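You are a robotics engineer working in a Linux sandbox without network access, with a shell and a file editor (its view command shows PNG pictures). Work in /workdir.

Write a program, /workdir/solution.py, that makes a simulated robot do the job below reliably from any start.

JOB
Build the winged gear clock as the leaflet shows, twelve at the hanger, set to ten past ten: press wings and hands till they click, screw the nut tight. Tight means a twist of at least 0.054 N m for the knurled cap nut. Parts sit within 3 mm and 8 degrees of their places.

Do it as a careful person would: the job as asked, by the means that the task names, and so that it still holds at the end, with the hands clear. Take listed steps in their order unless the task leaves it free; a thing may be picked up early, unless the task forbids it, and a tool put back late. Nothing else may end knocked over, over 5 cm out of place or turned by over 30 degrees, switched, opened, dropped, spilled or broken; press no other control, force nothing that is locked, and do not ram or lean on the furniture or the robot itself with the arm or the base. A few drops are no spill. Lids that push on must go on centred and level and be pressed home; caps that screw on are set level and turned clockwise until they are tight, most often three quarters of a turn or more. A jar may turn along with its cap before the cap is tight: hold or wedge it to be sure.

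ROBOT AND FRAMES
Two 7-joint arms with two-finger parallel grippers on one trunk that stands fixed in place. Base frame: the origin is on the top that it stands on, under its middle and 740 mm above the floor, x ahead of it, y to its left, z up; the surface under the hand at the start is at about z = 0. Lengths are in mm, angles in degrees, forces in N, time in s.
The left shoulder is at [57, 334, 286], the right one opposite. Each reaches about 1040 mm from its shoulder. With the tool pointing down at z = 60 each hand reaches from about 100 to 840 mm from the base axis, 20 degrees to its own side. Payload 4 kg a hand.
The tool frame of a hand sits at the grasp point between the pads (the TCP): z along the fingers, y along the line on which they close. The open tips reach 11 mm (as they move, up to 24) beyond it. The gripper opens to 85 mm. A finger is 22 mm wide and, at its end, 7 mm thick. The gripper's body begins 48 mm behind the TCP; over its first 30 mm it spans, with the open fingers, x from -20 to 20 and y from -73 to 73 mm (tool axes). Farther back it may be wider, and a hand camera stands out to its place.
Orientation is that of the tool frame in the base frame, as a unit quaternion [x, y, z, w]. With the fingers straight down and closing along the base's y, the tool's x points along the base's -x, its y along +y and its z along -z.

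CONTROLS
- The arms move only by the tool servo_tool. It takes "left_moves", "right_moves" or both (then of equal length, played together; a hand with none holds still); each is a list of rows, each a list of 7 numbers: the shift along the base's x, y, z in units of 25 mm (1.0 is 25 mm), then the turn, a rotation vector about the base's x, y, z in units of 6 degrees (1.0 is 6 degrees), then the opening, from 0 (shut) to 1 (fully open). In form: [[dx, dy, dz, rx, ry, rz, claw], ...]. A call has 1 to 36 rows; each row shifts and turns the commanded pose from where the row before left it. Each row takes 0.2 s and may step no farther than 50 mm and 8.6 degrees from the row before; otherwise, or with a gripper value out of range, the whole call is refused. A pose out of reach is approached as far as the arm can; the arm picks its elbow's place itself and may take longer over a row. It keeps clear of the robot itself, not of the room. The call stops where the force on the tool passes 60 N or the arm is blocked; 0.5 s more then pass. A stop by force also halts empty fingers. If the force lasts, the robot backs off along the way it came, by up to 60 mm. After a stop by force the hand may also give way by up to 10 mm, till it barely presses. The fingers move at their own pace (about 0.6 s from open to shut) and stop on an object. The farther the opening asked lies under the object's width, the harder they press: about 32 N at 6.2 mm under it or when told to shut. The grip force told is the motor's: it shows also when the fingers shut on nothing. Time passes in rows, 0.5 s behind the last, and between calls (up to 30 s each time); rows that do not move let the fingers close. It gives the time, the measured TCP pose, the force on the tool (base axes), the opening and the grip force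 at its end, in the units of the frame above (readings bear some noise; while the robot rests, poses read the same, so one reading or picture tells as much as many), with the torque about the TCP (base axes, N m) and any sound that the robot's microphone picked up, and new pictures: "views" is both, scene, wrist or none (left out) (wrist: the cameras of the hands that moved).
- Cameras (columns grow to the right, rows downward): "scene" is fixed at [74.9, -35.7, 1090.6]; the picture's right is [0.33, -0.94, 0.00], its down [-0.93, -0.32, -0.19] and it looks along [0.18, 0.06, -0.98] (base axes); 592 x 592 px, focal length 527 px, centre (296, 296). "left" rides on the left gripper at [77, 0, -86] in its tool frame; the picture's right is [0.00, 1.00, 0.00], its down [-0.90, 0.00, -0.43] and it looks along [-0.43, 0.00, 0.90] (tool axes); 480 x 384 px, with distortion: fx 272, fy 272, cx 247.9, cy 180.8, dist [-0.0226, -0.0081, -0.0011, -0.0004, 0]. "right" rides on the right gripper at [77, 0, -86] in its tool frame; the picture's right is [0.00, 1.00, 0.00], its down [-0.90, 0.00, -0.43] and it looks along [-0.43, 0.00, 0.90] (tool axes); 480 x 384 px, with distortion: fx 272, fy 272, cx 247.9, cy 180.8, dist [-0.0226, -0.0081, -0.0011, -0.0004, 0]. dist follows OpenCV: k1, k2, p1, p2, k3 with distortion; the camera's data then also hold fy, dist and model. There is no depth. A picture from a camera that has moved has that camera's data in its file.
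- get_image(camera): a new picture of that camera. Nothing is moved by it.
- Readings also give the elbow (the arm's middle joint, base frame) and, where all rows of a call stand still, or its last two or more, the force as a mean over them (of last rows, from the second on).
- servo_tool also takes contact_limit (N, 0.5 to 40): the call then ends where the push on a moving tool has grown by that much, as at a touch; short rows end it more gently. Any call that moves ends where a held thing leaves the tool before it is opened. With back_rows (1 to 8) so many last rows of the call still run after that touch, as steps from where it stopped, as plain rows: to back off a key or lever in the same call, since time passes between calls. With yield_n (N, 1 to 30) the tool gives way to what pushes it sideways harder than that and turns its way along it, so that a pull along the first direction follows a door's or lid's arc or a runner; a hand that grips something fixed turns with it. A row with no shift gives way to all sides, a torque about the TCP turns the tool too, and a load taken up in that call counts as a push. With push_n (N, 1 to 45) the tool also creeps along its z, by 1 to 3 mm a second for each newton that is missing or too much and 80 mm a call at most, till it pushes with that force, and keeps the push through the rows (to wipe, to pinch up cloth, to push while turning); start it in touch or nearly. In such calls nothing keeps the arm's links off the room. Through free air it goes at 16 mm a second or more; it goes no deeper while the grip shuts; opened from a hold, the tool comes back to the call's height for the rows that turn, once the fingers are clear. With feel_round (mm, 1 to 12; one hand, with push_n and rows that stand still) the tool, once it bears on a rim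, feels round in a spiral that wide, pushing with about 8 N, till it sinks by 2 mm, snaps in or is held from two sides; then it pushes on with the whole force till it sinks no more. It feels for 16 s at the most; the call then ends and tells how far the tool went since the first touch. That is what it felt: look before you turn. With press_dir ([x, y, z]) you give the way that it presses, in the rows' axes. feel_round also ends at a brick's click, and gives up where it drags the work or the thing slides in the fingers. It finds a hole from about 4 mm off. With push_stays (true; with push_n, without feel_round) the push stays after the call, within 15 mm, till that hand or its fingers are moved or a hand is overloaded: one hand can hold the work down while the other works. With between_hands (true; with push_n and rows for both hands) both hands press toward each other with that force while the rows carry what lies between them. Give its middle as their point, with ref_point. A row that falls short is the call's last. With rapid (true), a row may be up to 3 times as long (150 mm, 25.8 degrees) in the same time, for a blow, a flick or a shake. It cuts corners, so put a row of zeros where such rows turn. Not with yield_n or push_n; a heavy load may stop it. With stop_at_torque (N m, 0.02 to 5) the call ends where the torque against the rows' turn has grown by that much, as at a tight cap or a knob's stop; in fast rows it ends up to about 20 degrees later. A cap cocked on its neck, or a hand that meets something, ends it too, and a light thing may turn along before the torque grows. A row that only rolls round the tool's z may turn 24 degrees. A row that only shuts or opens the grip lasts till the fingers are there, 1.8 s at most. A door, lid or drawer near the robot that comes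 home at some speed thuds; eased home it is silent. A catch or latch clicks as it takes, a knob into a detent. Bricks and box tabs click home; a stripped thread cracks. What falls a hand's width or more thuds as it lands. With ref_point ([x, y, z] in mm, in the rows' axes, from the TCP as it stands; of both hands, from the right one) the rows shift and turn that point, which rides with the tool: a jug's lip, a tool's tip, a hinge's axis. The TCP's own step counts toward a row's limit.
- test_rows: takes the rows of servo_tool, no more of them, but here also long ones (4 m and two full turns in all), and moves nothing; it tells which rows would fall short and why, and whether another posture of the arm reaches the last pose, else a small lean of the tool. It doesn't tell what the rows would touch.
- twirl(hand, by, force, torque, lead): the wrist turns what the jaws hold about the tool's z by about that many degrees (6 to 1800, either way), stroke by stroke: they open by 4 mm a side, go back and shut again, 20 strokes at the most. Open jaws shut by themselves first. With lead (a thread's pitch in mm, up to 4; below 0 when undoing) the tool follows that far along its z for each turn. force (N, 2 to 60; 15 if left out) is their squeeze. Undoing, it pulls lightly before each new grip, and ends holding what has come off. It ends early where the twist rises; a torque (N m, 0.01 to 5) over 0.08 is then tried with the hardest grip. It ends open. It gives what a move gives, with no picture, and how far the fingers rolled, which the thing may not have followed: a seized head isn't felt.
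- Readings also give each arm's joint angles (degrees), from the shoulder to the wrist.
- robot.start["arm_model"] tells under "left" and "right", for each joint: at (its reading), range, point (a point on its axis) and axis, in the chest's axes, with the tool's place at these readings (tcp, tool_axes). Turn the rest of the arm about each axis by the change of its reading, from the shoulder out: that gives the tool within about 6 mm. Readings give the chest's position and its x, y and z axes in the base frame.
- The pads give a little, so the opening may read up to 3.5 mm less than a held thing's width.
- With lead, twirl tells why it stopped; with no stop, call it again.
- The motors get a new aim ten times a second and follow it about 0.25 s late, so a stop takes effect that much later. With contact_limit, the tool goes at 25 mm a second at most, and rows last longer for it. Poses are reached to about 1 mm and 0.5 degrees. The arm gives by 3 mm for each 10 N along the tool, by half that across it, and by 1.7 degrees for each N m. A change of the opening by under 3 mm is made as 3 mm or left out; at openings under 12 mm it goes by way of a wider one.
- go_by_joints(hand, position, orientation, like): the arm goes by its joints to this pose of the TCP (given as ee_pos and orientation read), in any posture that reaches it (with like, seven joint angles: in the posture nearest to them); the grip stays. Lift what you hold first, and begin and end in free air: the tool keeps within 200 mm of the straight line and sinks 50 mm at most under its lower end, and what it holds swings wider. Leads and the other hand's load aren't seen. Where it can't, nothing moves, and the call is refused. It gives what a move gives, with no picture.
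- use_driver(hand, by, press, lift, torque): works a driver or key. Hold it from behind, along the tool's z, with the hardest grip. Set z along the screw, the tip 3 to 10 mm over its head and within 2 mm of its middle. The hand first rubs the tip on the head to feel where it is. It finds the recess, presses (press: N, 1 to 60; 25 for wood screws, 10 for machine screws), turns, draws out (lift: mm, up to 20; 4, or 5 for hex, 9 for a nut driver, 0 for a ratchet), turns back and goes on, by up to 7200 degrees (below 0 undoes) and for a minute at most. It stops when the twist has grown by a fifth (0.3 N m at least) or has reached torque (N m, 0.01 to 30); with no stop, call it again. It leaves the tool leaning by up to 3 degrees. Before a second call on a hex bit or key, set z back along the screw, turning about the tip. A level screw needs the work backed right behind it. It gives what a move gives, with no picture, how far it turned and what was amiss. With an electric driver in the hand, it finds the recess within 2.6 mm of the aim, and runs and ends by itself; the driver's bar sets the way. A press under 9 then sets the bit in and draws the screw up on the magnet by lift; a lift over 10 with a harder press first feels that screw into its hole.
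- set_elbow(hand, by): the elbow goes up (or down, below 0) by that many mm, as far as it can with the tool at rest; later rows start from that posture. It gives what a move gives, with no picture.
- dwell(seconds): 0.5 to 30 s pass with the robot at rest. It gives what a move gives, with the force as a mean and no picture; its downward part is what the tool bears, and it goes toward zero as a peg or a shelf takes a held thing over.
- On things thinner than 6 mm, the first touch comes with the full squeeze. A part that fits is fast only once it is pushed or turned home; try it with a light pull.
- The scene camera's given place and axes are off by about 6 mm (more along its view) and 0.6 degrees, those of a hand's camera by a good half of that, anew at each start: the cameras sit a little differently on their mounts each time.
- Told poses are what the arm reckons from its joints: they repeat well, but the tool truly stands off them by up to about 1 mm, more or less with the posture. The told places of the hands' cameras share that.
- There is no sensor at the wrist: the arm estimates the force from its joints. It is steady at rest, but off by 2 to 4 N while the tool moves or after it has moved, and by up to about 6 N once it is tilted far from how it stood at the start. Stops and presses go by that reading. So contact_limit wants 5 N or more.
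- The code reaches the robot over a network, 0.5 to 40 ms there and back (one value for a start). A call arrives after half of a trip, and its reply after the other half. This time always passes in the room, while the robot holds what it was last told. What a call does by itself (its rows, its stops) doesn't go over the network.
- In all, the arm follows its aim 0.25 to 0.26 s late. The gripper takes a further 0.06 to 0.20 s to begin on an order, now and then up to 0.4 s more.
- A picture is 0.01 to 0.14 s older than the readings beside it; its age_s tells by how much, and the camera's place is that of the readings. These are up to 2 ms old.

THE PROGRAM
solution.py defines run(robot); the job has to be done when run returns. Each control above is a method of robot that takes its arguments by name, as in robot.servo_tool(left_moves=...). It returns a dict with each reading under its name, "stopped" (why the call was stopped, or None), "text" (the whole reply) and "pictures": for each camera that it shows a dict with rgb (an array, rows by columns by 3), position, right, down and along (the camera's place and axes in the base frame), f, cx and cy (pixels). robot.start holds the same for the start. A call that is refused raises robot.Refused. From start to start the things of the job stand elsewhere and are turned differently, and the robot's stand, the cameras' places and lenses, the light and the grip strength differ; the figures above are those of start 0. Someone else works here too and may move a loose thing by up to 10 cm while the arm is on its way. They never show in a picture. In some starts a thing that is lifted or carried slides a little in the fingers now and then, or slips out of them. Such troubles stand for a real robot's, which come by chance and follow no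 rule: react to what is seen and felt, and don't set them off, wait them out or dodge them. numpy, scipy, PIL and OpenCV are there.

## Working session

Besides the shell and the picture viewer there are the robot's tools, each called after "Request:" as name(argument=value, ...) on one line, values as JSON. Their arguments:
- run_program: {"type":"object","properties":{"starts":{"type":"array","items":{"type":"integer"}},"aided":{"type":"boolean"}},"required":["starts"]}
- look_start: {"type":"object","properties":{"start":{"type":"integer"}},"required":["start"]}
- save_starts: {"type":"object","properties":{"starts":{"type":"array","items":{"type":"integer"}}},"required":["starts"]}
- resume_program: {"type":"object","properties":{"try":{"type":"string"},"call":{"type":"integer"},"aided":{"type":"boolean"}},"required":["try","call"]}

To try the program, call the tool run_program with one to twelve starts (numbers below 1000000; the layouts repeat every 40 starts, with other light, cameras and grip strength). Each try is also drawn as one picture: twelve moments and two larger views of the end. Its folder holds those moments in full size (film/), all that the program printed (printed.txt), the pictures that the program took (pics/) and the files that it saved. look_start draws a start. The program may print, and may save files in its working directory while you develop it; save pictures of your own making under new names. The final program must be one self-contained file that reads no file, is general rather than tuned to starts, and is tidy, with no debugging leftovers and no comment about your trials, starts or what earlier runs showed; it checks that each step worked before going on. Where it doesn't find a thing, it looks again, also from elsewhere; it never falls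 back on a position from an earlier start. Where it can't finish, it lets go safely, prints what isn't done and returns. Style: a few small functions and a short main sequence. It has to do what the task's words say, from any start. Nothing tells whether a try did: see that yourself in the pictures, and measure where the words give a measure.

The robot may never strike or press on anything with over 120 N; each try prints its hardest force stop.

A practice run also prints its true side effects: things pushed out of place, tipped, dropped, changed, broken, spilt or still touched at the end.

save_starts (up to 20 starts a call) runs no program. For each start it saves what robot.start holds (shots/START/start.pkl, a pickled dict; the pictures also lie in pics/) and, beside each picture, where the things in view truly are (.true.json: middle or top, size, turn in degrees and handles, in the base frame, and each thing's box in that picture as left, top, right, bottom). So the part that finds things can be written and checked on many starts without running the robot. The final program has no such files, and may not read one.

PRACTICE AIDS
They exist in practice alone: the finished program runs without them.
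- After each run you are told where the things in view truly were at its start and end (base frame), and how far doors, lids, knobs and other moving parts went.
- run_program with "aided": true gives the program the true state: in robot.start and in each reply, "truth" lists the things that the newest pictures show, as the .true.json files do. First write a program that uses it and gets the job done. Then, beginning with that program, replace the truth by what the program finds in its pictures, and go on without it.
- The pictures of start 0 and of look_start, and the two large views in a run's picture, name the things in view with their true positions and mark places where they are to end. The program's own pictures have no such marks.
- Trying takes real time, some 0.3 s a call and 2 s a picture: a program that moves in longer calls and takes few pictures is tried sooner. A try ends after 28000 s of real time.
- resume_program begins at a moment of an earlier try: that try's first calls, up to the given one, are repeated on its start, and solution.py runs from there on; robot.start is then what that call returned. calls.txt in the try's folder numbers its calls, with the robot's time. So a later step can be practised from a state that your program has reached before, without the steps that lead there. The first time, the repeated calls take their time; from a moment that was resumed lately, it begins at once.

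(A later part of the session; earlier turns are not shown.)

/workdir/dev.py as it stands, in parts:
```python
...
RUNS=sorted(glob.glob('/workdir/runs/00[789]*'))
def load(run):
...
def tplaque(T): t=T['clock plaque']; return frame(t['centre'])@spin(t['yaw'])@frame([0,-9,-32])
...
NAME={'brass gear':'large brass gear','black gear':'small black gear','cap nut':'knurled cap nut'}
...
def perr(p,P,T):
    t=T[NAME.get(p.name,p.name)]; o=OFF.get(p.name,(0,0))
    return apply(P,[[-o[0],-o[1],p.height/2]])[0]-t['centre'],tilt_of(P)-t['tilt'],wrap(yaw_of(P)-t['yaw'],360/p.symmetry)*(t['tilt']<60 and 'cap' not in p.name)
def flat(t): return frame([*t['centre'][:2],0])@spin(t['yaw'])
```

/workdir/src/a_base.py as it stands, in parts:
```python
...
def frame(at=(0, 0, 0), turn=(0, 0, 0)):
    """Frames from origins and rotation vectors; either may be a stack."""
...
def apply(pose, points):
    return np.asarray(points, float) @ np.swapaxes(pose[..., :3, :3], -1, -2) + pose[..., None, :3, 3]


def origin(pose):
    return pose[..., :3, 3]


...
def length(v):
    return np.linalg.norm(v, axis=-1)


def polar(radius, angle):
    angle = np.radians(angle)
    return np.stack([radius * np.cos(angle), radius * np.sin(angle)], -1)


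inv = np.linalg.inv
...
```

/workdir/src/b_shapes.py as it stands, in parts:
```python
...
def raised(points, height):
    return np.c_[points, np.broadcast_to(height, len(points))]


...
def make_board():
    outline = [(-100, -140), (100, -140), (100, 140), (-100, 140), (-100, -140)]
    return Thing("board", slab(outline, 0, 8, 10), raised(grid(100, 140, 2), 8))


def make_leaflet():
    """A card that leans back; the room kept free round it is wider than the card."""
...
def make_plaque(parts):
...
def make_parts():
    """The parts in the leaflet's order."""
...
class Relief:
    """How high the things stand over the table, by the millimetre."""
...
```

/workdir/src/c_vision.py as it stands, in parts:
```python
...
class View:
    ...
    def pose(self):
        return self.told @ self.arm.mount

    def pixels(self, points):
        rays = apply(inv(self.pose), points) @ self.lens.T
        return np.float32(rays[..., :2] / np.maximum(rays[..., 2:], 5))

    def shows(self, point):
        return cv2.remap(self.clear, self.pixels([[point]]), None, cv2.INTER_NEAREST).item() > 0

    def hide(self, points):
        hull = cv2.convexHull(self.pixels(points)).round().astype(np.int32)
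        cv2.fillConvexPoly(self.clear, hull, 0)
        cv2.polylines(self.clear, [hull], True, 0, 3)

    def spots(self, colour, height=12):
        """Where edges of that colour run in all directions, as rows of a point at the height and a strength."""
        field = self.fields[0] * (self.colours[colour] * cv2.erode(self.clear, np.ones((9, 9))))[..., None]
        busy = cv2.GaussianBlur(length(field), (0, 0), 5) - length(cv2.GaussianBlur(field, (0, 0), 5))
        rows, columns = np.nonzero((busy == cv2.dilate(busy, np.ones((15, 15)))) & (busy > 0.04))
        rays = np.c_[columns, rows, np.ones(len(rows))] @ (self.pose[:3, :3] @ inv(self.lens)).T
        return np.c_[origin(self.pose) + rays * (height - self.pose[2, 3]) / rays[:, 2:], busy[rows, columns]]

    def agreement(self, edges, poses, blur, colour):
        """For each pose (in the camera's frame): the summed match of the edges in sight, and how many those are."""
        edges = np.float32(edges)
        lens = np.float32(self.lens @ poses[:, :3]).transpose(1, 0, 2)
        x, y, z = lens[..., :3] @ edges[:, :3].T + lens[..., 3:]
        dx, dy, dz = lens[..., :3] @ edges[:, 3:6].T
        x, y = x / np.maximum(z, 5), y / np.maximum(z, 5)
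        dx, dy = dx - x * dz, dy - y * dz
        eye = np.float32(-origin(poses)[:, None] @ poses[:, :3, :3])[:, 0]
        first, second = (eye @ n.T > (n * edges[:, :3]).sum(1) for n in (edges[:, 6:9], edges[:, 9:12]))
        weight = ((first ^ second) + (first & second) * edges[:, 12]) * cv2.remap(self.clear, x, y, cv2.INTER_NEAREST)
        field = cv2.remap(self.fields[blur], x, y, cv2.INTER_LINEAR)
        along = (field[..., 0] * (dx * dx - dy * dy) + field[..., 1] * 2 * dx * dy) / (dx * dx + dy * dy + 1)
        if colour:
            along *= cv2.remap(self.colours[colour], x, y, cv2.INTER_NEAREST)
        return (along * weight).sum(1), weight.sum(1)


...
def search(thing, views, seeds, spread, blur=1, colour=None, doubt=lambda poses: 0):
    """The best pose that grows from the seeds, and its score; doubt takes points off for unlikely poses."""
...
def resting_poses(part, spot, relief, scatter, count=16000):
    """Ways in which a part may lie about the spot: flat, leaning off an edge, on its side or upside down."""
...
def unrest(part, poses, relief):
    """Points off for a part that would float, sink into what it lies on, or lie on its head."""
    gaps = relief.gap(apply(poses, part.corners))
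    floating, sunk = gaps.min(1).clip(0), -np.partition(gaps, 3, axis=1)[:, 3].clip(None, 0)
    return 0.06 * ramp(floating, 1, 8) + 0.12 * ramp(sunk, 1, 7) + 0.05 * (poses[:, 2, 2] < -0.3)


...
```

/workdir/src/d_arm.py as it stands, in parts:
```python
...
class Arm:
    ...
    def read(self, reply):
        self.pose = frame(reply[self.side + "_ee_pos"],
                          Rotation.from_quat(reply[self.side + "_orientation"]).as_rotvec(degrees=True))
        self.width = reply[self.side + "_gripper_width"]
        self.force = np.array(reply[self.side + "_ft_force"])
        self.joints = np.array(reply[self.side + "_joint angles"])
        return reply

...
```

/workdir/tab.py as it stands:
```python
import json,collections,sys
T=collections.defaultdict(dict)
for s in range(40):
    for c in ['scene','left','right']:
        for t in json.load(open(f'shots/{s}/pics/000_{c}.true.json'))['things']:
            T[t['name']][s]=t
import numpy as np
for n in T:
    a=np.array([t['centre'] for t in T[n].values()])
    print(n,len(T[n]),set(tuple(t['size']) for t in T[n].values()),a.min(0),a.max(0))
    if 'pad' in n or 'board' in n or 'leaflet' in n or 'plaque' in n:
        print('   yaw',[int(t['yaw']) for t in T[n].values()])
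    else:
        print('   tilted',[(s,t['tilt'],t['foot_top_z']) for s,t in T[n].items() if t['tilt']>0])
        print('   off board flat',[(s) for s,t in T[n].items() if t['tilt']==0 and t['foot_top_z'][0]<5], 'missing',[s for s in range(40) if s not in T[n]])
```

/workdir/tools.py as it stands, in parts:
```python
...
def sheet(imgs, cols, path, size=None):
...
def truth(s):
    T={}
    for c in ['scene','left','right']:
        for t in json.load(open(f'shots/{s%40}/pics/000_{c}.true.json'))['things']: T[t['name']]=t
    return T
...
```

```bash
cd /workdir; cat mech2.py; cat mech.py | head -120; cat tools.py; python tab.py 2>/dev/null | head -30
```

```text
def tipz(w): return 24.3-57*(1-np.cos(np.arcsin((w/2-6)/57)))
def run(robot):
    np.set_printoptions(precision=1,suppress=True)
    A=Arm(robot,'right'); T={}
    def shot():
        T.update({t['name']:t for t in robot.get_image(camera=A.side)['truth']})
    def say(tag,r):
        print('  ',tag,origin(A.pose),round(yaw_of(A.pose@DOWN)),'F',A.force,'Tz',r[A.side+'_torque'][2],'w',A.width,'|',str(r['stopped'])[-90:],'|',[l[-70:] for l in r['text'].split('\n') if not l.startswith(('left','right','time','chest','stopped'))])
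        shot(); print('       nut',T[n]['centre'],T[n]['yaw'],T[n]['tilt'],'min',T['minute hand']['yaw'],'plq',T['clock plaque']['centre'],T['clock plaque']['yaw'])
    n='knurled cap nut'
    A.travel(frame([429,-350,150])@spin(180)@DOWN,150); shot(); c=np.array(T[n]['centre'])
    P=frame([c[0],c[1],4+tipz(18)])@spin(180)@DOWN
    A.move(moved(P,UP*10),opening=30); A.move(P,contact_limit=8); A.move(opening=0)
    G=frame([276,81.6,64+4+tipz(18)])@spin(230)@DOWN
    A.travel(moved(G,UP*10),130); shot()
    say('down',A.move(moved(G,UP*-10),contact_limit=6))
    say('push',A.move(*[A.aim]*4,push_n=8)); A.aim=A.pose
    for i,(by,tq) in enumerate([(360,.08),(360,.08),(360,.08),(720,.08),(720,.08),(360,.08),(180,.12)]):
        say('twirl',A.read(robot.twirl(hand=A.side,by=by,force=15,torque=tq,lead=.8))); A.aim=A.pose
    A.move(moved(A.aim,UP*50)); say('end',A.move())

import pickle
def tipz(w): return 24.3-57*(1-np.cos(np.arcsin((w/2-6)/57)))
def run(robot):
    np.set_printoptions(precision=1,suppress=True)
    arms=[Arm(robot,'left'),Arm(robot,'right')]
    L,R=arms
    T={t['name']:t for t in robot.start['truth']}
    log=[]
    def shot(A,name):
        r=robot.get_image(camera=A.side)
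        log.append(dict(name=name,side=A.side,pic=r['pictures'][A.side],pose=A.pose,joints=A.joints,width=A.width,truth=r['truth']))
        T.update({t['name']:t for t in r['truth']})
        pickle.dump(log,open('log.pkl','wb'))
    park={L:L.outward(0,330,430),R:R.outward(-70,300,400)}
    def use(A):
        B=L if A is R else R
        if length(origin(B.aim)-origin(park[B]))>5: B.travel(park[B],200)
    for A in arms: A.move(moved(A.aim,[min(0,380-A.aim[0,3]),0,400-A.aim[2,3]]))
    for A in (R,L): A.swing(park[A])
    def body(n,off,h):
        t=T[n]; return frame(t['centre'])@spin(t['yaw'])@frame([off[0],off[1],-h/2])
    def plaque(): return body('clock plaque',(0,-9.5),64)
    def say(tag,A,r): print('  ',tag,origin(A.pose),'F',A.force,'Tz',r[A.side+'_torque'][2],'w',A.width,'|',str(r['stopped'])[-60:],'|',[l[-50:] for l in r['text'].split('\n') if not l.startswith(('left','right','time','chest','stopped','heard'))])
    old=Arm.read
    def rd(self,r):
        if 'heard' in r['text']: print('     HEARD',r.get('heard'),[l for l in r['text'].split('\n') if 'heard' in l],origin(self.pose))
        return old(self,r)
    Arm.read=rd
    PARTS=[('steel gear',(0,0),12,7,(-.1,-36.2,22),0,90),('copper gear',(0,0),12,7,(29.6,17.05,22),0,72),('large brass gear',(0,0),12,7,(-27.9,16.05,22),0,60),
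      ('numeral ring',(0,0),11,0,(0,0,18),0,360),
      ('left wing',(26.3,-16),12,7.6,(-98,6,18),0,360),('right wing',(-26.3,-16),12,7.6,(98,6,18),0,360),
      ('small black gear',(0,0),12,7,(25.9,-30.7,26),0,30),('verdigris gear',(0,0),12,7,(-3.1,36.2,26),0,90),
      ('hour hand',(0,-18.5),8,9,(0,0,39),55,360),('minute hand',(0,-29.5),8,7.5,(0,0,47),-60,360),('knurled cap nut',(0,0),13,9,(0,0,55),0,30)]
    for n,off,h,r,at,yaw,sym in [PARTS[i] for i in (4,5,8,9,10)]:
        print(n)
        best=(np.inf,)
        src=body(n,off,h); dst=plaque()@frame(at)@spin(yaw)
        for A in arms:
            for g in range(0,360,5):
                if 'ring' in n:
                    if not(70<g<108 or 195<g<235 or 305<g<350): continue
                    Gs=[spin(g)@frame([67,0,3+tipz(17)])@spin(s)@DOWN for s in (90,-90)]
                else: Gs=[spin(g)@frame([0,0,(4.5 if 'gear' in n else 5.5 if 'wing' in n else 3)+tipz(2*r)])@DOWN]
                for G in Gs:
                  for k in range(0,360,sym):
                    c=A.strain(src@G)+A.strain(dst@spin(k)@G)
                    if 'hand' in n: c+=abs(wrap(g-90,180))/10
                    if 'gear' in n: c+=abs(wrap(g+k-np.degrees(np.arctan2(at[1],at[0])),180))/60
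                    if c<best[0]: best=(c,A,G,k)
        if best[0]==np.inf: print('unreachable'); continue
        _,A,G,k=best; use(A)
        w=17 if 'ring' in n else 2*r
        A.travel(moved(src@G,UP*70),130); A.move(opening=w+12); shot(A,n+' pre')
        src=body(n,off,h)
        A.move(moved(src@G,UP*10)); A.move(src@G,contact_limit=8)
        rep=A.move(opening=0); say('grip',A,rep)
        A.move(moved(A.aim,UP*80)); shot(A,n+' held')
        A.travel(moved(dst@spin(k)@G,UP*40),130); shot(A,n+' over')
        dst=plaque()@frame(at)@spin(yaw); goal=dst@spin(k)@G
        A.move(moved(goal,UP*20))
        rep=A.move(moved(goal,UP*-2),contact_limit=6); say('down goal %s'%origin(goal),A,rep); shot(A,n+' down')
        if A.pose[2,3]>goal[2,3]+2 and 'cap' not in n and 'ring' not in n:
            rep=A.move(push_n=12,feel_round=3); say('feel',A,rep); A.aim=A.pose
        if 'wing' in n or 'hand' in n:
            for f in (10,18):
                rep=A.move(*[A.aim]*6,push_n=f); say('push%d'%f,A,rep); A.aim=A.pose
            A.move(opening=w+7); z=A.aim[2,3]; A.move(moved(A.aim,UP*14)); A.move(opening={'h':10,'m':8}.get(n[0],0)); shot(A,n+' open')
            rep=A.move(moved(A.aim,UP*-12),contact_limit=6); say('touch',A,rep)
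            for f in (15,25,35,45):
                rep=A.move(*[A.aim]*6,push_n=f); say('top%d'%f,A,rep); A.aim=A.pose
            A.move(moved(A.aim,UP*20))
        if 'cap' in n:
            rep=A.move(push_n=10,feel_round=3); say('feel',A,rep); A.aim=A.pose; shot(A,n+' felt')
            for i in range(3):
                rep=A.read(robot.twirl(hand=A.side,by=720,force=15,torque=.08,lead=.8)); say('twirl',A,rep); print(T[n]['centre'],T[n]['yaw'],T['minute hand']['yaw'],T['clock plaque']['yaw']); A.aim=A.pose; shot(A,n+' tw')
        A.move(opening=w+7); A.move(moved(A.aim,UP*80)); shot(A,n+' done')
        print('   ->',T[n]['yaw']-T['clock plaque']['yaw'],T[n]['tilt'],origin(inv(plaque())@body(n,off,h)),T['clock plaque']['centre'],T['clock plaque']['yaw'])
import numpy as np, cv2, json, pickle, glob
def sheet(imgs, cols, path, size=None):
    if size: imgs=[cv2.resize(i,size,interpolation=cv2.INTER_AREA if size[0]<i.shape[1] else cv2.INTER_CUBIC) for i in imgs]
    h=max(i.shape[0] for i in imgs); w=max(i.shape[1] for i in imgs)
    rows=(len(imgs)+cols-1)//cols
    S=np.zeros((rows*h,cols*w,3),np.uint8)
    for k,i in enumerate(imgs):
        if i.ndim==2: i=cv2.cvtColor(i,cv2.COLOR_GRAY2BGR)
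        S[k//cols*h:k//cols*h+i.shape[0],k%cols*w:k%cols*w+i.shape[1]]=i
    cv2.imwrite(path,S)
def project(pic, P):
    P=np.asarray(P,float)-np.asarray(pic['position'])
    x=P@np.asarray(pic['right']); y=P@np.asarray(pic['down']); z=P@np.asarray(pic['along'])
    x=x/z; y=y/z
    if 'dist' in pic:
        k1,k2,p1,p2,k3=pic['dist']; r2=x*x+y*y; g=1+k1*r2+k2*r2*r2+k3*r2**3
        x,y=x*g+2*p1*x*y+p2*(r2+2*x*x), y*g+p1*(r2+2*y*y)+2*p2*x*y
    return np.stack([pic['f']*x+pic['cx'], pic.get('fy',pic['f'])*y+pic['cy']],-1)
def crop(pic,P,h=60,z=3,gamma=0.7):
    u,v=project(pic,P)
    M=np.array([[z,0,(h-u)*z],[0,z,(h-v)*z]])
    im=cv2.warpAffine(pic['rgb'][:,:,::-1].copy(),M,(int(2*h*z),int(2*h*z)),flags=cv2.INTER_CUBIC)
    return (255*(im/255.)**gamma).astype(np.uint8)
def truth(s):
    T={}
    for c in ['scene','left','right']:
        for t in json.load(open(f'shots/{s%40}/pics/000_{c}.true.json'))['things']: T[t['name']]=t
    return T
from scipy.spatial.transform import Rotation as Rot
def rz(a): return Rot.from_euler('z', a, degrees=True).as_matrix()
def rectify(pic,o,R,h,res,z=0):
    g=np.arange(-h,h,res)+res/2
    X,Y=np.meshgrid(g,-g)
    P=np.stack([X,Y,np.full_like(X,z)],-1)@R.T+o
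    uv=project(pic,P).astype(np.float32)-0.5
    return cv2.remap(pic['rgb'][:,:,::-1].copy(),uv[...,0],uv[...,1],cv2.INTER_CUBIC)
def grid(im,h,res,step=10):
    im=im.copy()
    for k in np.arange(-int(h/step)*step,h,step):
        c=int((k+h)/res)
        col=(0,0,255) if k==0 else (255,128,0)
        o=im.copy(); cv2.line(o,(c,0),(c,im.shape[0]),col,1); cv2.line(o,(0,c),(im.shape[1],c),col,1)
        im=cv2.addWeighted(im,.6,o,.4,0)
    return im
def elevation(pic,foot,w=10,z0=10,z1=70,res=0.1,gamma=.7):
    d=np.asarray(foot)-pic['position']; d[2]=0; d/=np.linalg.norm(d); r=np.array([d[1],-d[0],0])
    U,Z=np.meshgrid(np.arange(-w,w,res)+res/2,np.arange(z1,z0,-res)-res/2)
    P=np.array([foot[0],foot[1],0])+U[...,None]*r+Z[...,None]*np.array([0,0,1.])
    uv=project(pic,P).astype(np.float32)-.5
    im=cv2.remap(pic['rgb'][:,:,::-1].copy(),uv[...,0],uv[...,1],cv2.INTER_CUBIC)
    im=(255*(im/255.)**gamma).astype(np.uint8)
    for z in range(int(z0),int(z1)):
        y=int((z1-z)/res); cv2.line(im,(0,y),(14 if z%5==0 else 6,y),(0,0,255),1)
        if z%5==0: cv2.putText(im,str(z),(16,y+4),0,.4,(0,0,255))
    for u in range(-int(w),int(w)+1): c=int((u+w)/res); cv2.line(im,(c,0),(c,14 if u%5==0 else 6),(255,0,0),1)
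    cv2.line(im,(int(w/res),0),(int(w/res),im.shape[0]),(255,0,0),1)
    return im
def campic(pic,d):
    Rc=np.stack([pic['right'],pic['down'],pic['along']],1)
    p=pic['position']+Rc@d[:3]; Rc=Rc@Rot.from_rotvec(np.radians(d[3:])).as_matrix()
    return dict(pic,position=p,right=Rc[:,0],down=Rc[:,1],along=Rc[:,2])
clock plaque 40 {(236.0, 189.0, 64.0)} [ 200. -273.   32.] [368. 165.  32.]
   yaw [28, 32, 78, -99, -48, 56, -123, 46, -162, -74, 19, -172, -159, -55, 80, -160, 174, -77, 1, -122, 140, 136, -173, 51, -170, 22, 17, 76, -43, -42, -177, -74, 158, 22, 138, -136, -77, 155, -144, -102]
numeral ring 40 {(152.0, 152.0, 11.0)} [148. -30.  12.] [289. 519.  13.]
   tilted [(2, 6, [-2.0, 27.0]), (3, 6, [-3.0, 29.0]), (15, 6, [-3.0, 30.0]), (19, 6, [-3.0, 28.0]), (21, 6, [-3.0, 29.0]), (23, 5, [-2.0, 26.0]), (29, 6, [-2.0, 28.0]), (31, 6, [-3.0, 29.0]), (39, 6, [-1.0, 27.0])]
   off board flat [] missing []
large brass gear 39 {(43.0, 43.0, 12.0)} [ 260. -638.   11.] [ 400. -227.   14.]
   tilted [(12, 13, [-2.0, 23.0]), (13, 20, [-2.0, 28.0]), (16, 13, [-1.0, 22.0]), (27, 16, [-3.0, 26.0]), (37, 15, [-2.0, 24.0])]
   off board flat [] missing [21]
copper gear 40 {(37.0, 37.0, 12.0)} [ 145. -497.   11.] [279. -79.  14.]
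   tilted [(10, 20, [-1.0, 25.0]), (18, 26, [-1.0, 28.0]), (19, 15, [-2.0, 23.0]), (24, 20, [0.0, 24.0]), (34, 21, [-1.0, 25.0])]
   off board flat [] missing []
steel gear 40 {(31.0, 31.0, 12.0)} [ 278. -562.   14.] [ 387. -160.   14.]
   tilted []
   off board flat [] missing []
verdigris gear 38 {(29.0, 29.0, 12.0)} [ 140. -648.    6.] [ 308. -233.   14.]
   tilted [(7, 18, [-2.0, 22.0]), (15, 18, [-1.0, 22.0]), (17, 30, [-2.0, 27.0]), (20, 25, [-2.0, 24.0]), (28, 22, [-1.0, 23.0]), (38, 33, [-3.0, 29.0])]
   off board flat [12, 39] missing [2, 21]
small black gear 40 {(25.0, 25.0, 12.0)} [ 150. -565.   14.] [ 266. -183.   14.]
   tilted []
   off board flat [] missing []
hour hand 40 {(18.0, 55.0, 8.0)} [ 224. -512.    7.] [ 359. -106.   12.]
   tilted [(0, 12, [-1.0, 18.0]), (15, 19, [-1.0, 25.0]), (22, 90, [-4.0, 19.0]), (37, 90, [-4.0, 19.0])]
   off board flat [] missing []
minute hand 40 {(15.0, 74.0, 8.0)} [ 341. -536.    4.] [502. -83.  14.]
   tilted [(0, 90, [-6.0, 16.0]), (1, 90, [-6.0, 16.0]), (3, 12, [-1.0, 22.0]), (8, 7, [0.0, 17.0]), (14, 8, [0.0, 17.0]), (17, 27, [-1.0, 28.0]), (34, 9, [0.0, 19.0]), (38, 3, [8.0, 19.0])]
   off board flat [23, 31] missing []
left wing 40 {(67.0, 61.0, 12.0)} [288.  93.   6.] [481. 508.  14.]
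   tilted [(0, 12, [-1.0, 25.0]), (2, 8, [0.0, 23.0]), (7, 17, [-8.0, 28.0]), (14, 8, [0.0, 25.0]), (17, 9, [0.0, 24.0]), (22, 8, [0.0, 21.0]), (26, 20, [-7.0, 33.0]), (30, 9, [0.0, 22.0]), (32, 10, [0.0, 24.0])]
   off board flat [15] missing []
right wing 40 {(67.0, 61.0, 12.0)} [313. -20.  11.] [487. 392.  15.]
```

View /workdir/start0/pics/000_scene.png

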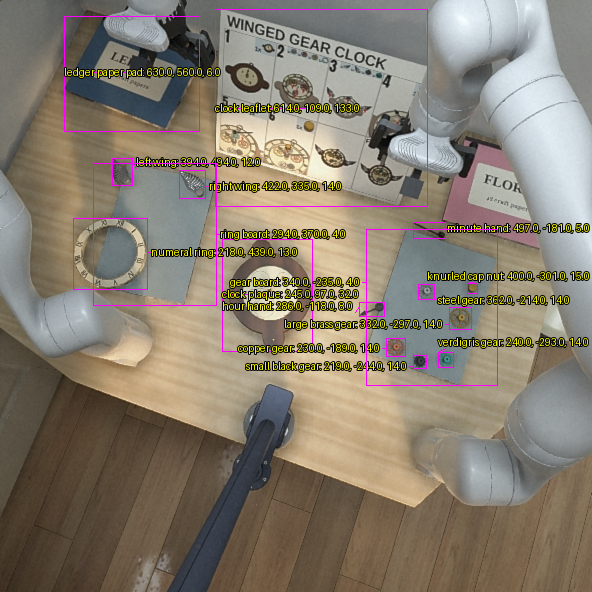

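```bash
cd /workdir; cat > t9.py <<'E'
from dev import *
parts=make_parts(); PL=make_plaque(parts); B=make_board(); LF=make_leaflet(); RING=parts[3]
run=RUNS[int(sys.argv[1])]
log,arms=load(run); L=[l for l in log if l['name']=='survey']; V=[l['view'] for l in L]; T=L[-1]['T']
ims=[]
for v in V:
    im=v.rgb[:,:,::-1].copy()
    for c,col in (('grey',(255,255,0)),('dark',(255,0,255)),('red',(0,0,255))):
        S=v.spots(c); S=S[(S[:,0]>100)&(S[:,0]<560)&(abs(S[:,1])<740)]
        for s,uv in zip(S,v.pixels(S[:,:3]) if len(S) else []):
            cv2.circle(im,tuple(map(int,uv)),int(s[3]*40),col,1)
    ims.append(im)
sheet(ims,4,'v/sv.png'); print(run)
E
python t9.py 2; ls runs/00[789]* -d
```

```text
/workdir/runs/008_start17
runs/007_start7
runs/008_start0
runs/008_start17
runs/008_start2
runs/008_start5
runs/009_start13
runs/009_start18
runs/009_start22
runs/009_start26
runs/009_start37
runs/009_start38
```

View /workdir/v/sv.png

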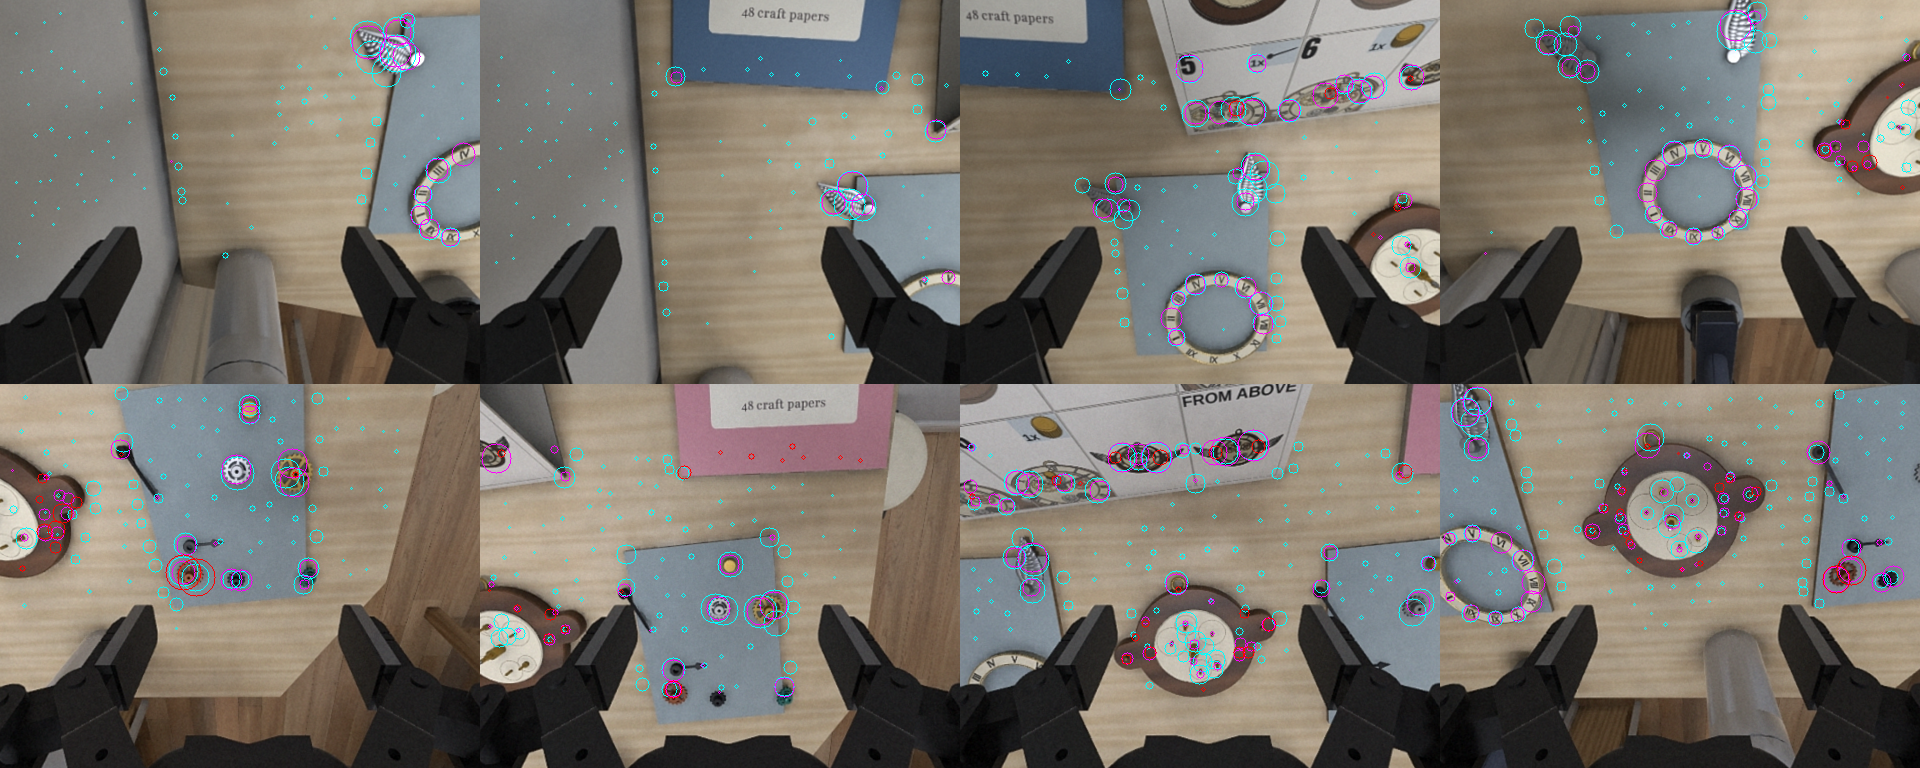

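```bash
cd /workdir; python - <<'E'
import re
s=open('src/c_vision.py').read()
old=s[s.index("    def spots(self"):s.index("    def agreement")]
new='''    def spots(self, height=12):
        """Where edges run in all directions, as rows of a point at the height and a strength."""
        field = self.fields[0] * cv2.erode(self.clear, np.ones((9, 9)))[..., None]
        busy = cv2.GaussianBlur(length(field), (0, 0), 5) - length(cv2.GaussianBlur(field, (0, 0), 5))
        rows, columns = np.nonzero((busy == cv2.dilate(busy, np.ones((15, 15)))) & (busy > 0.12))
        rays = np.c_[columns, rows, np.ones(len(rows))] @ (self.pose[:3, :3] @ inv(self.lens)).T
        return np.c_[origin(self.pose) + rays * (height - self.pose[2, 3]) / rays[:, 2:], busy[rows, columns]]

'''
open('src/c_vision.py','w').write(s.replace(old,new))
E
cat > t8.py <<'E'
from dev import *
parts=make_parts(); PL=make_plaque(parts); B=make_board(); LF=make_leaflet(); RING=parts[3]
small=[p for p in parts if p.colour]
for run in RUNS:
    log,arms=load(run); L=[l for l in log if l['name']=='survey']; V=[l['view'] for l in L]; T=L[-1]['T']; t0=time.time()
    PL.pose=tplaque(T); LF.pose=flat(T['clock leaflet']); RING.pose=frame(T['numeral ring']['centre'])@frame((0,0,-5.5))
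    for v in V:
        v.hide(apply(PL.pose,PL.points)); v.hide(apply(LF.pose,LF.points))
        for a in range(0,360,30): v.hide(apply(RING.pose,[(*polar(r,a+d),z) for r in (57,77) for d in (0,15,30) for z in (0,11)]))
    S=np.vstack([v.spots() for v in V]); S=S[(S[:,0]>100)&(S[:,0]<560)&(abs(S[:,1])<740)]
    S=S[np.argsort(-S[:,3])]; K=[]
    for s in S:
        if all(length(s[:2]-k[:2])>20 for k in K): K.append(s)
    o=''
    C=[]
    for p in small:
        c=np.array(T[NAME.get(p.name,p.name)]['centre']); C.append((c,p.size))
        sp=[i for i,s in enumerate(K) if length(s[:2]-c[:2])<p.size+3]
        o+=' %s %s:%02d'%(p.name[:3],sp[0] if sp else '-',K[sp[0]][3]*100 if sp else 0)
    F=[s for s in K if all(length(s[:2]-c[:2])>r+8 for c,r in C)]
    print(run[-2:],len(K),o,'| false',[(int(s[0]),int(s[1]),int(s[3]*100)) for s in F[:4]],sum(s[3]>.2 for s in F))
E
python t8.py; python - <<'E'
import sys; sys.path.insert(0,'/workdir')
from tools import *
import os; os.chdir('/workdir')
for s in range(40):
    T=truth(s)
    ys=[T[n]['centre'][1] for n in ('left wing','right wing','numeral ring')]
    print(s,[round(T[n]['centre'][1]) for n in ('ring board','gear board','clock leaflet')],round(T['clock leaflet']['centre'][0]),round(max(ys)),end=' | ')
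E
```

```text
t7 108  ste 5:41 cop -:00 bra 0:51 lef 7:38 rig 4:42 bla 12:34 ver 1:45 hou 14:32 min 11:35 cap 3:42 | false [(557, -504, 32), (458, -288, 32), (527, 490, 31), (478, -626, 31)] 41
t0 119  ste 7:42 cop 1:49 bra 0:52 lef 14:35 rig 4:44 bla 8:36 ver 2:45 hou 5:44 min 20:31 cap 3:44 | false [(392, -633, 36), (409, -578, 36), (337, -642, 36), (469, -612, 36)] 43
17 74  ste 7:43 cop 2:48 bra 0:49 lef 3:47 rig 1:49 bla 17:32 ver 11:38 hou 14:34 min 16:34 cap 12:37 | false [(526, -501, 30), (525, 141, 29), (538, 388, 27), (447, -614, 26)] 14
t2 91  ste 10:39 cop 3:45 bra 0:50 lef 4:43 rig 5:43 bla 12:37 ver 2:46 hou 11:38 min 14:34 cap 7:42 | false [(477, 191, 32), (551, 290, 31), (476, -451, 29), (556, 327, 29)] 31
t5 80  ste 5:43 cop 1:48 bra 0:52 lef 3:44 rig 8:38 bla 6:39 ver 4:44 hou 10:36 min 7:38 cap 2:47 | false [(524, -499, 33), (177, -412, 30), (526, 142, 29), (430, -635, 28)] 20
13 108  ste 6:42 cop 2:49 bra 0:50 lef 9:36 rig 4:46 bla 7:38 ver 3:49 hou 10:36 min 11:35 cap 5:43 | false [(469, -490, 34), (450, -483, 33), (178, -313, 32), (532, -454, 32)] 35
18 119  ste 6:43 cop 2:47 bra 0:52 lef 10:41 rig 7:42 bla 14:37 ver 4:46 hou 17:34 min 13:37 cap 3:46 | false [(559, -512, 42), (392, -489, 38), (533, -455, 36), (526, 439, 33)] 37
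22 75  ste 4:42 cop 1:47 bra 0:52 lef 3:43 rig 5:42 bla 6:41 ver 2:46 hou 10:38 min 9:39 cap 7:41 | false [(180, -54, 32), (204, -432, 31), (524, 141, 30), (456, -649, 30)] 21
26 65  ste 6:42 cop 2:46 bra 0:52 lef 5:42 rig 3:46 bla 9:35 ver 1:48 hou 11:33 min 12:33 cap 7:39 | false [(526, -501, 32), (525, 142, 30), (201, -43, 28), (537, 389, 28)] 19
37 159  ste 6:41 cop 1:49 bra 2:47 lef 7:38 rig 3:46 bla 13:34 ver 4:44 hou 12:34 min 9:36 cap 0:52 | false [(525, 439, 34), (412, -602, 30), (206, -339, 30), (196, 271, 30)] 33
38 116  ste 7:38 cop 1:47 bra 0:49 lef 9:37 rig 4:42 bla 15:33 ver 5:42 hou 14:33 min 8:37 cap 6:41 | false [(466, -612, 36), (331, -641, 33), (391, -628, 33), (405, -602, 32)] 38
0 [370, -235, 109] 614 494 | 1 [383, -235, 158] 599 469 | 2 [119, -472, -202] 570 233 | 3 [30, -548, -258] 628 93 | 4 [383, -243, 102] 624 479 | 5 [90, -527, -209] 601 178 | 6 [67, -537, -210] 628 183 | 7 [378, -187, 91] 631 508 | 8 [76, -518, -158] 619 172 | 9 [81, -529, -172] 617 160 | 10 [106, -485, -188] 567 186 | 11 [62, -534, -230] 622 136 | 12 [406, -235, 51] 616 457 | 13 [417, -223, 42] 618 466 | 14 [378, -239, 72] 609 472 | 15 [44, -535, -222] 619 166 | 16 [383, -222, 76] 629 484 | 17 [53, -533, -134] 592 172 | 18 [322, -234, 40] 617 422 | 19 [394, -235, 68] 623 465 | 20 [44, -544, -202] 620 142 | 21 [405, -185, 103] 571 482 | 22 [65, -542, -216] 611 133 | 23 [72, -548, -240] 625 146 | 24 [297, -347, -11] 578 381 | 25 [59, -548, -238] 621 179 | 26 [59, -541, -255] 623 107 | 27 [91, -524, -111] 586 182 | 28 [401, -213, 78] 607 474 | 29 [374, -235, 60] 610 442 | 30 [70, -525, -182] 563 178 | 31 [86, -524, -240] 625 155 | 32 [374, -230, 58] 610 488 | 33 [446, -189, 117] 616 516 | 34 [396, -232, 45] 622 479 | 35 [415, -228, 94] 610 482 | 36 [391, -244, 52] 611 458 | 37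 [346, -235, 68] 623 406 | 38 [417, -232, 86] 609 469 | 39 [467, -173, 128] 574 519 | 
```

```bash
cd /workdir; cat > t10.py <<'E'
from dev import *
allp=make_parts(); parts=[p for p in allp if p.colour]; B=make_board(); PL=make_plaque(allp); LF=make_leaflet(); RING=allp[3]
def share(p,P,V):
    pts=apply(P,raised(polar(p.width/2-1.5,np.arange(0,360,20)),p.height))
    return np.mean([cv2.remap(v.colours[p.colour],v.pixels([pts]),None,cv2.INTER_NEAREST).mean() for v in V])
TR={};FA={}
for run in RUNS[int(sys.argv[1])::2]:
    log,arms=load(run); T=log[-1]['T']
    relief=Relief([apply(flat(T[b]),B.top) for b in ('gear board','ring board')])
    done=[]
    for p in parts:
        n=NAME.get(p.name,p.name); L=[l for l in log if l['name']==n]
        if len(L)<2: continue
        T=L[-1]['T']; V=[l['view'] for l in L]; c=np.array(T[n]['centre'])
        PL.pose=tplaque(T); LF.pose=flat(T['clock leaflet']); RING.pose=frame(T['numeral ring']['centre'])@frame((0,0,-5.5))
        for v in V:
            v.hide(apply(PL.pose,PL.points)); v.hide(apply(LF.pose,LF.points))
            for a in range(0,360,30): v.hide(apply(RING.pose,[(*polar(r,a+d),z) for r in (57,77) for d in (0,15,30) for z in (0,11)]))
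        def f(q,at):
            P,s=search(q,V,resting_poses(q,at,relief,4),FREE*1.5,1,q.colour,lambda P:unrest(q,P,relief)); return P,s,share(q,P,V)
        S=np.vstack([v.spots() for v in V]); S=S[np.argsort(-S[:,3])]
        near=S[length(S[:,:2]-c[:2])<p.size+3]
        P,s,sh=f(p,near[0,:3]); e=perr(p,P,T)
        if length(e[0])>3: print(run,p.name,'miss',e,s,near[0]-np.r_[c,0])
        TR.setdefault(p.name,[]).append((s,sh))
        C=[(np.array(T[NAME.get(q.name,q.name)]['centre']),q.size) for q in parts if NAME.get(q.name,q.name) in T]
        for k in S:
            if k[3]<.2 or length(k[:2]-c[:2])>110 or any(length(k[:2]-a[:2])<r+12 for a,r in C) or any(length(k[:2]-d)<20 for d in done) or not all(v.shows(k[:3]) for v in V): continue
            done.append(k[:2])
            for q in parts:
                P,s,sh=f(q,k[:3]); FA.setdefault(q.name,[]).append((round(float(s),2),round(float(sh),2),run[-2:],int(k[0]),int(k[1])))
    print(run,len(done),flush=True)
for k,v in TR.items(): v=np.array(v); print(k,'true min',v.min(0),'prod',v.prod(1).min().round(2),'false',sorted(FA[k])[::-1][:3],max(a[0]*a[1] for a in FA[k]))
E
(OMP_NUM_THREADS=1 python t10.py 0 > o0.txt &  OMP_NUM_THREADS=1 python t10.py 1 > o1.txt; wait); cat o0.txt o1.txt; python - <<'E'
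import os; os.chdir('/workdir')
import pickle
log=pickle.load(open('runs/007_start7/log.pkl','rb'))
for l in log: print(l['name'],[t['centre'] for t in l['truth'] if t['name']=='copper gear'],end='; ')
E
```

```text
/workdir/runs/007_start7 6
/workdir/runs/008_start17 verdigris gear miss (array([1.52, 0.88, 3.91]), np.float64(-16.059225912243342), np.float64(12.811870812851623)) 0.3164220154285431 [16.9   5.79 -0.    0.44]
/workdir/runs/008_start17 4
/workdir/runs/008_start5 4
/workdir/runs/009_start18 8
/workdir/runs/009_start26 minute hand miss (array([2.19, 7.63, 0.49]), np.float64(2.8070439004484795), np.float64(-17.03672133648675)) 0.25772812962532043 [-19.5   24.29   0.     0.32]
/workdir/runs/009_start26 5
/workdir/runs/009_start38 4
steel gear true min [0.34 1.  ] prod 0.34 false [(0.38, 0.56, '18', 190, -138), (0.27, 0.37, 't5', 158, -612), (0.26, 0.17, 't5', 179, -417)] 0.23
copper gear true min [0.37 1.  ] prod 0.37 false [(0.17, 0.5, '18', 523, -198), (0.09, 0.0, '17', 210, -445), (0.08, 0.0, '18', 458, -339)] 0.085
brass gear true min [0.49 1.  ] prod 0.49 false [(0.14, 0.98, '18', 345, -312), (0.05, 0.0, '18', 458, -339), (0.04, 0.0, 't7', 346, -298)] 0.13720000000000002
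left wing true min [0.27 1.  ] prod 0.27 false [(0.34, 0.36, 't5', 179, -417), (0.32, 1.0, 't5', 213, -422), (0.31, 0.0, '26', 423, 148)] 0.32
right wing true min [0.29 1.  ] prod 0.29 false [(0.37, 0.34, 't5', 179, -417), (0.34, 0.86, '17', 210, -445), (0.33, 0.34, 't5', 158, -612)] 0.2924
black gear true min [0.38 1.  ] prod 0.38 false [(0.25, 0.05, '26', 168, -643), (0.22, 0.0, 't7', 346, -298), (0.21, 0.07, 't7', 284, -282)] 0.17459999999999998
verdigris gear true min [0.32 1.  ] prod 0.32 false [(0.12, 0.0, '17', 174, -644), (0.04, 0.67, '26', 168, -643), (0.04, 0.24, '18', 185, -327)] 0.0268
hour hand true min [0.52 1.  ] prod 0.52 false [(0.43, 0.0, 't7', 441, 295), (0.31, 0.12, '18', 458, -339), (0.3, 0.49, 't7', 346, -298)] 0.1564
minute hand true min [0.26 0.9 ] prod 0.23 false [(0.43, 0.02, 't7', 441, 295), (0.38, 0.14, '18', 458, -339), (0.33, 0.26, 't5', 428, -639)] 0.1705
cap nut true min [0.42 1.  ] prod 0.42 false [(0.13, 0.7, '18', 345, -312), (0.09, 0.0, '18', 458, -339), (0.06, 0.0, 't5', 428, -639)] 0.091
/workdir/runs/008_start0 3
/workdir/runs/008_start2 6
/workdir/runs/009_start13 4
/workdir/runs/009_start22 right wing miss (array([-1.32,  1.62, -2.37]), np.float64(1.8782200138388148), np.float64(-1.5682077446019491)) 0.41784247561296955 [11.78  1.29 -2.    0.49]
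/workdir/runs/009_start22 8
/workdir/runs/009_start37 brass gear miss (array([23.41,  4.22, 11.72]), np.float64(7.006515109897794), np.float64(23.501648016700756)) 0.060541145503520966 [24.32  7.76  1.    0.44]
/workdir/runs/009_start37 10
steel gear true min [0.31 1.  ] prod 0.31 false [(0.32, 1.0, '22', 185, -624), (0.29, 0.56, 't2', 173, -364), (0.26, 1.0, '22', 252, -436)] 0.32
copper gear true min [0.43 1.  ] prod 0.43 false [(0.29, 0.0, '37', 528, -208), (0.03, 0.03, '22', 252, -436), (0.03, 0.0, 't2', 210, -368)] 0.0009
brass gear true min [0.06 0.7 ] prod 0.04 false [(0.05, 0.0, '22', 425, 185), (0.04, 0.56, '37', 479, -337), (0.03, 0.06, '37', 285, -141)] 0.022400000000000003
left wing true min [0.36 1.  ] prod 0.36 false [(0.36, 0.56, 't2', 173, -364), (0.35, 1.0, '22', 185, -624), (0.29, 1.0, '22', 252, -436)] 0.35
right wing true min [0.33 1.  ] prod 0.33 false [(0.36, 0.56, 't2', 173, -364), (0.34, 1.0, '22', 185, -624), (0.3, 0.37, '13', 178, -310)] 0.34
black gear true min [0.39 1.  ] prod 0.39 false [(0.15, 0.68, '22', 522, 139), (0.15, 0.5, '22', 252, -436), (0.14, 0.78, 't0', 445, 516)] 0.10920000000000002
verdigris gear true min [0.42 1.  ] prod 0.42 false [(0.06, 0.37, '22', 522, 139), (0.03, 0.0, '13', 178, -310), (0.0, 0.04, '13', 522, 439)] 0.022199999999999998
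hour hand true min [0.3  0.86] prod 0.26 false [(0.44, 0.07, '37', 479, -337), (0.41, 0.0, '22', 444, 21), (0.34, 0.0, '22', 449, -6)] 0.31
minute hand true min [0.54 0.97] prod 0.53 false [(0.45, 0.11, '37', 479, -337), (0.42, 0.0, '22', 444, 21), (0.37, 0.0, '22', 449, -6)] 0.17
cap nut true min [0.45 1.  ] prod 0.45 false [(0.12, 0.02, '37', 479, -337), (0.11, 0.0, '22', 425, 185), (0.09, 0.02, '37', 500, 415)] 0.0028000000000000004
survey [[200.0, -118.0, 14.0]]; survey [[200.0, -118.0, 14.0]]; survey [[200.0, -118.0, 14.0]]; survey [[200.0, -118.0, 14.0]]; survey [[200.0, -118.0, 14.0]]; survey [[200.0, -118.0, 14.0]]; survey [[200.0, -118.0, 14.0]]; survey [[200.0, -118.0, 14.0]]; plaque [[200.0, -118.0, 14.0]]; plaque [[200.0, -118.0, 14.0]]; plaque [[200.0, -118.0, 14.0]]; plaque [[200.0, -118.0, 14.0]]; plaque [[200.0, -118.0, 14.0]]; plaque [[200.0, -118.0, 14.0]]; plaque [[200.0, -118.0, 14.0]]; plaque [[200.0, -118.0, 14.0]]; numeral ring [[200.0, -118.0, 14.0]]; numeral ring [[200.0, -118.0, 14.0]]; left wing [[200.0, -118.0, 14.0]]; left wing [[200.0, -118.0, 14.0]]; right wing [[200.0, -118.0, 14.0]]; right wing [[200.0, -118.0, 14.0]]; copper gear [[200.0, -118.0, 14.0]]; copper gear [[200.0, -118.0, 14.0]]; small black gear [[200.0, -118.0, 14.0]]; small black gear [[200.0, -118.0, 14.0]]; verdigris gear [[200.0, -118.0, 14.0]]; verdigris gear [[200.0, -118.0, 14.0]]; hour hand [[200.0, -118.0, 14.0]]; hour hand [[200.0, -118.0, 14.0]]; large brass gear [[200.0, -118.0, 14.0]]; large brass gear [[200.0, -118.0, 14.0]]; steel gear [[200.0, -118.0, 14.0]]; steel gear [[200.0, -118.0, 14.0]]; knurled cap nut [[200.0, -118.0, 14.0]]; knurled cap nut [[200.0, -118.0, 14.0]]; minute hand [[200.0, -118.0, 14.0]]; minute hand [[200.0, -118.0, 14.0]]; 
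```

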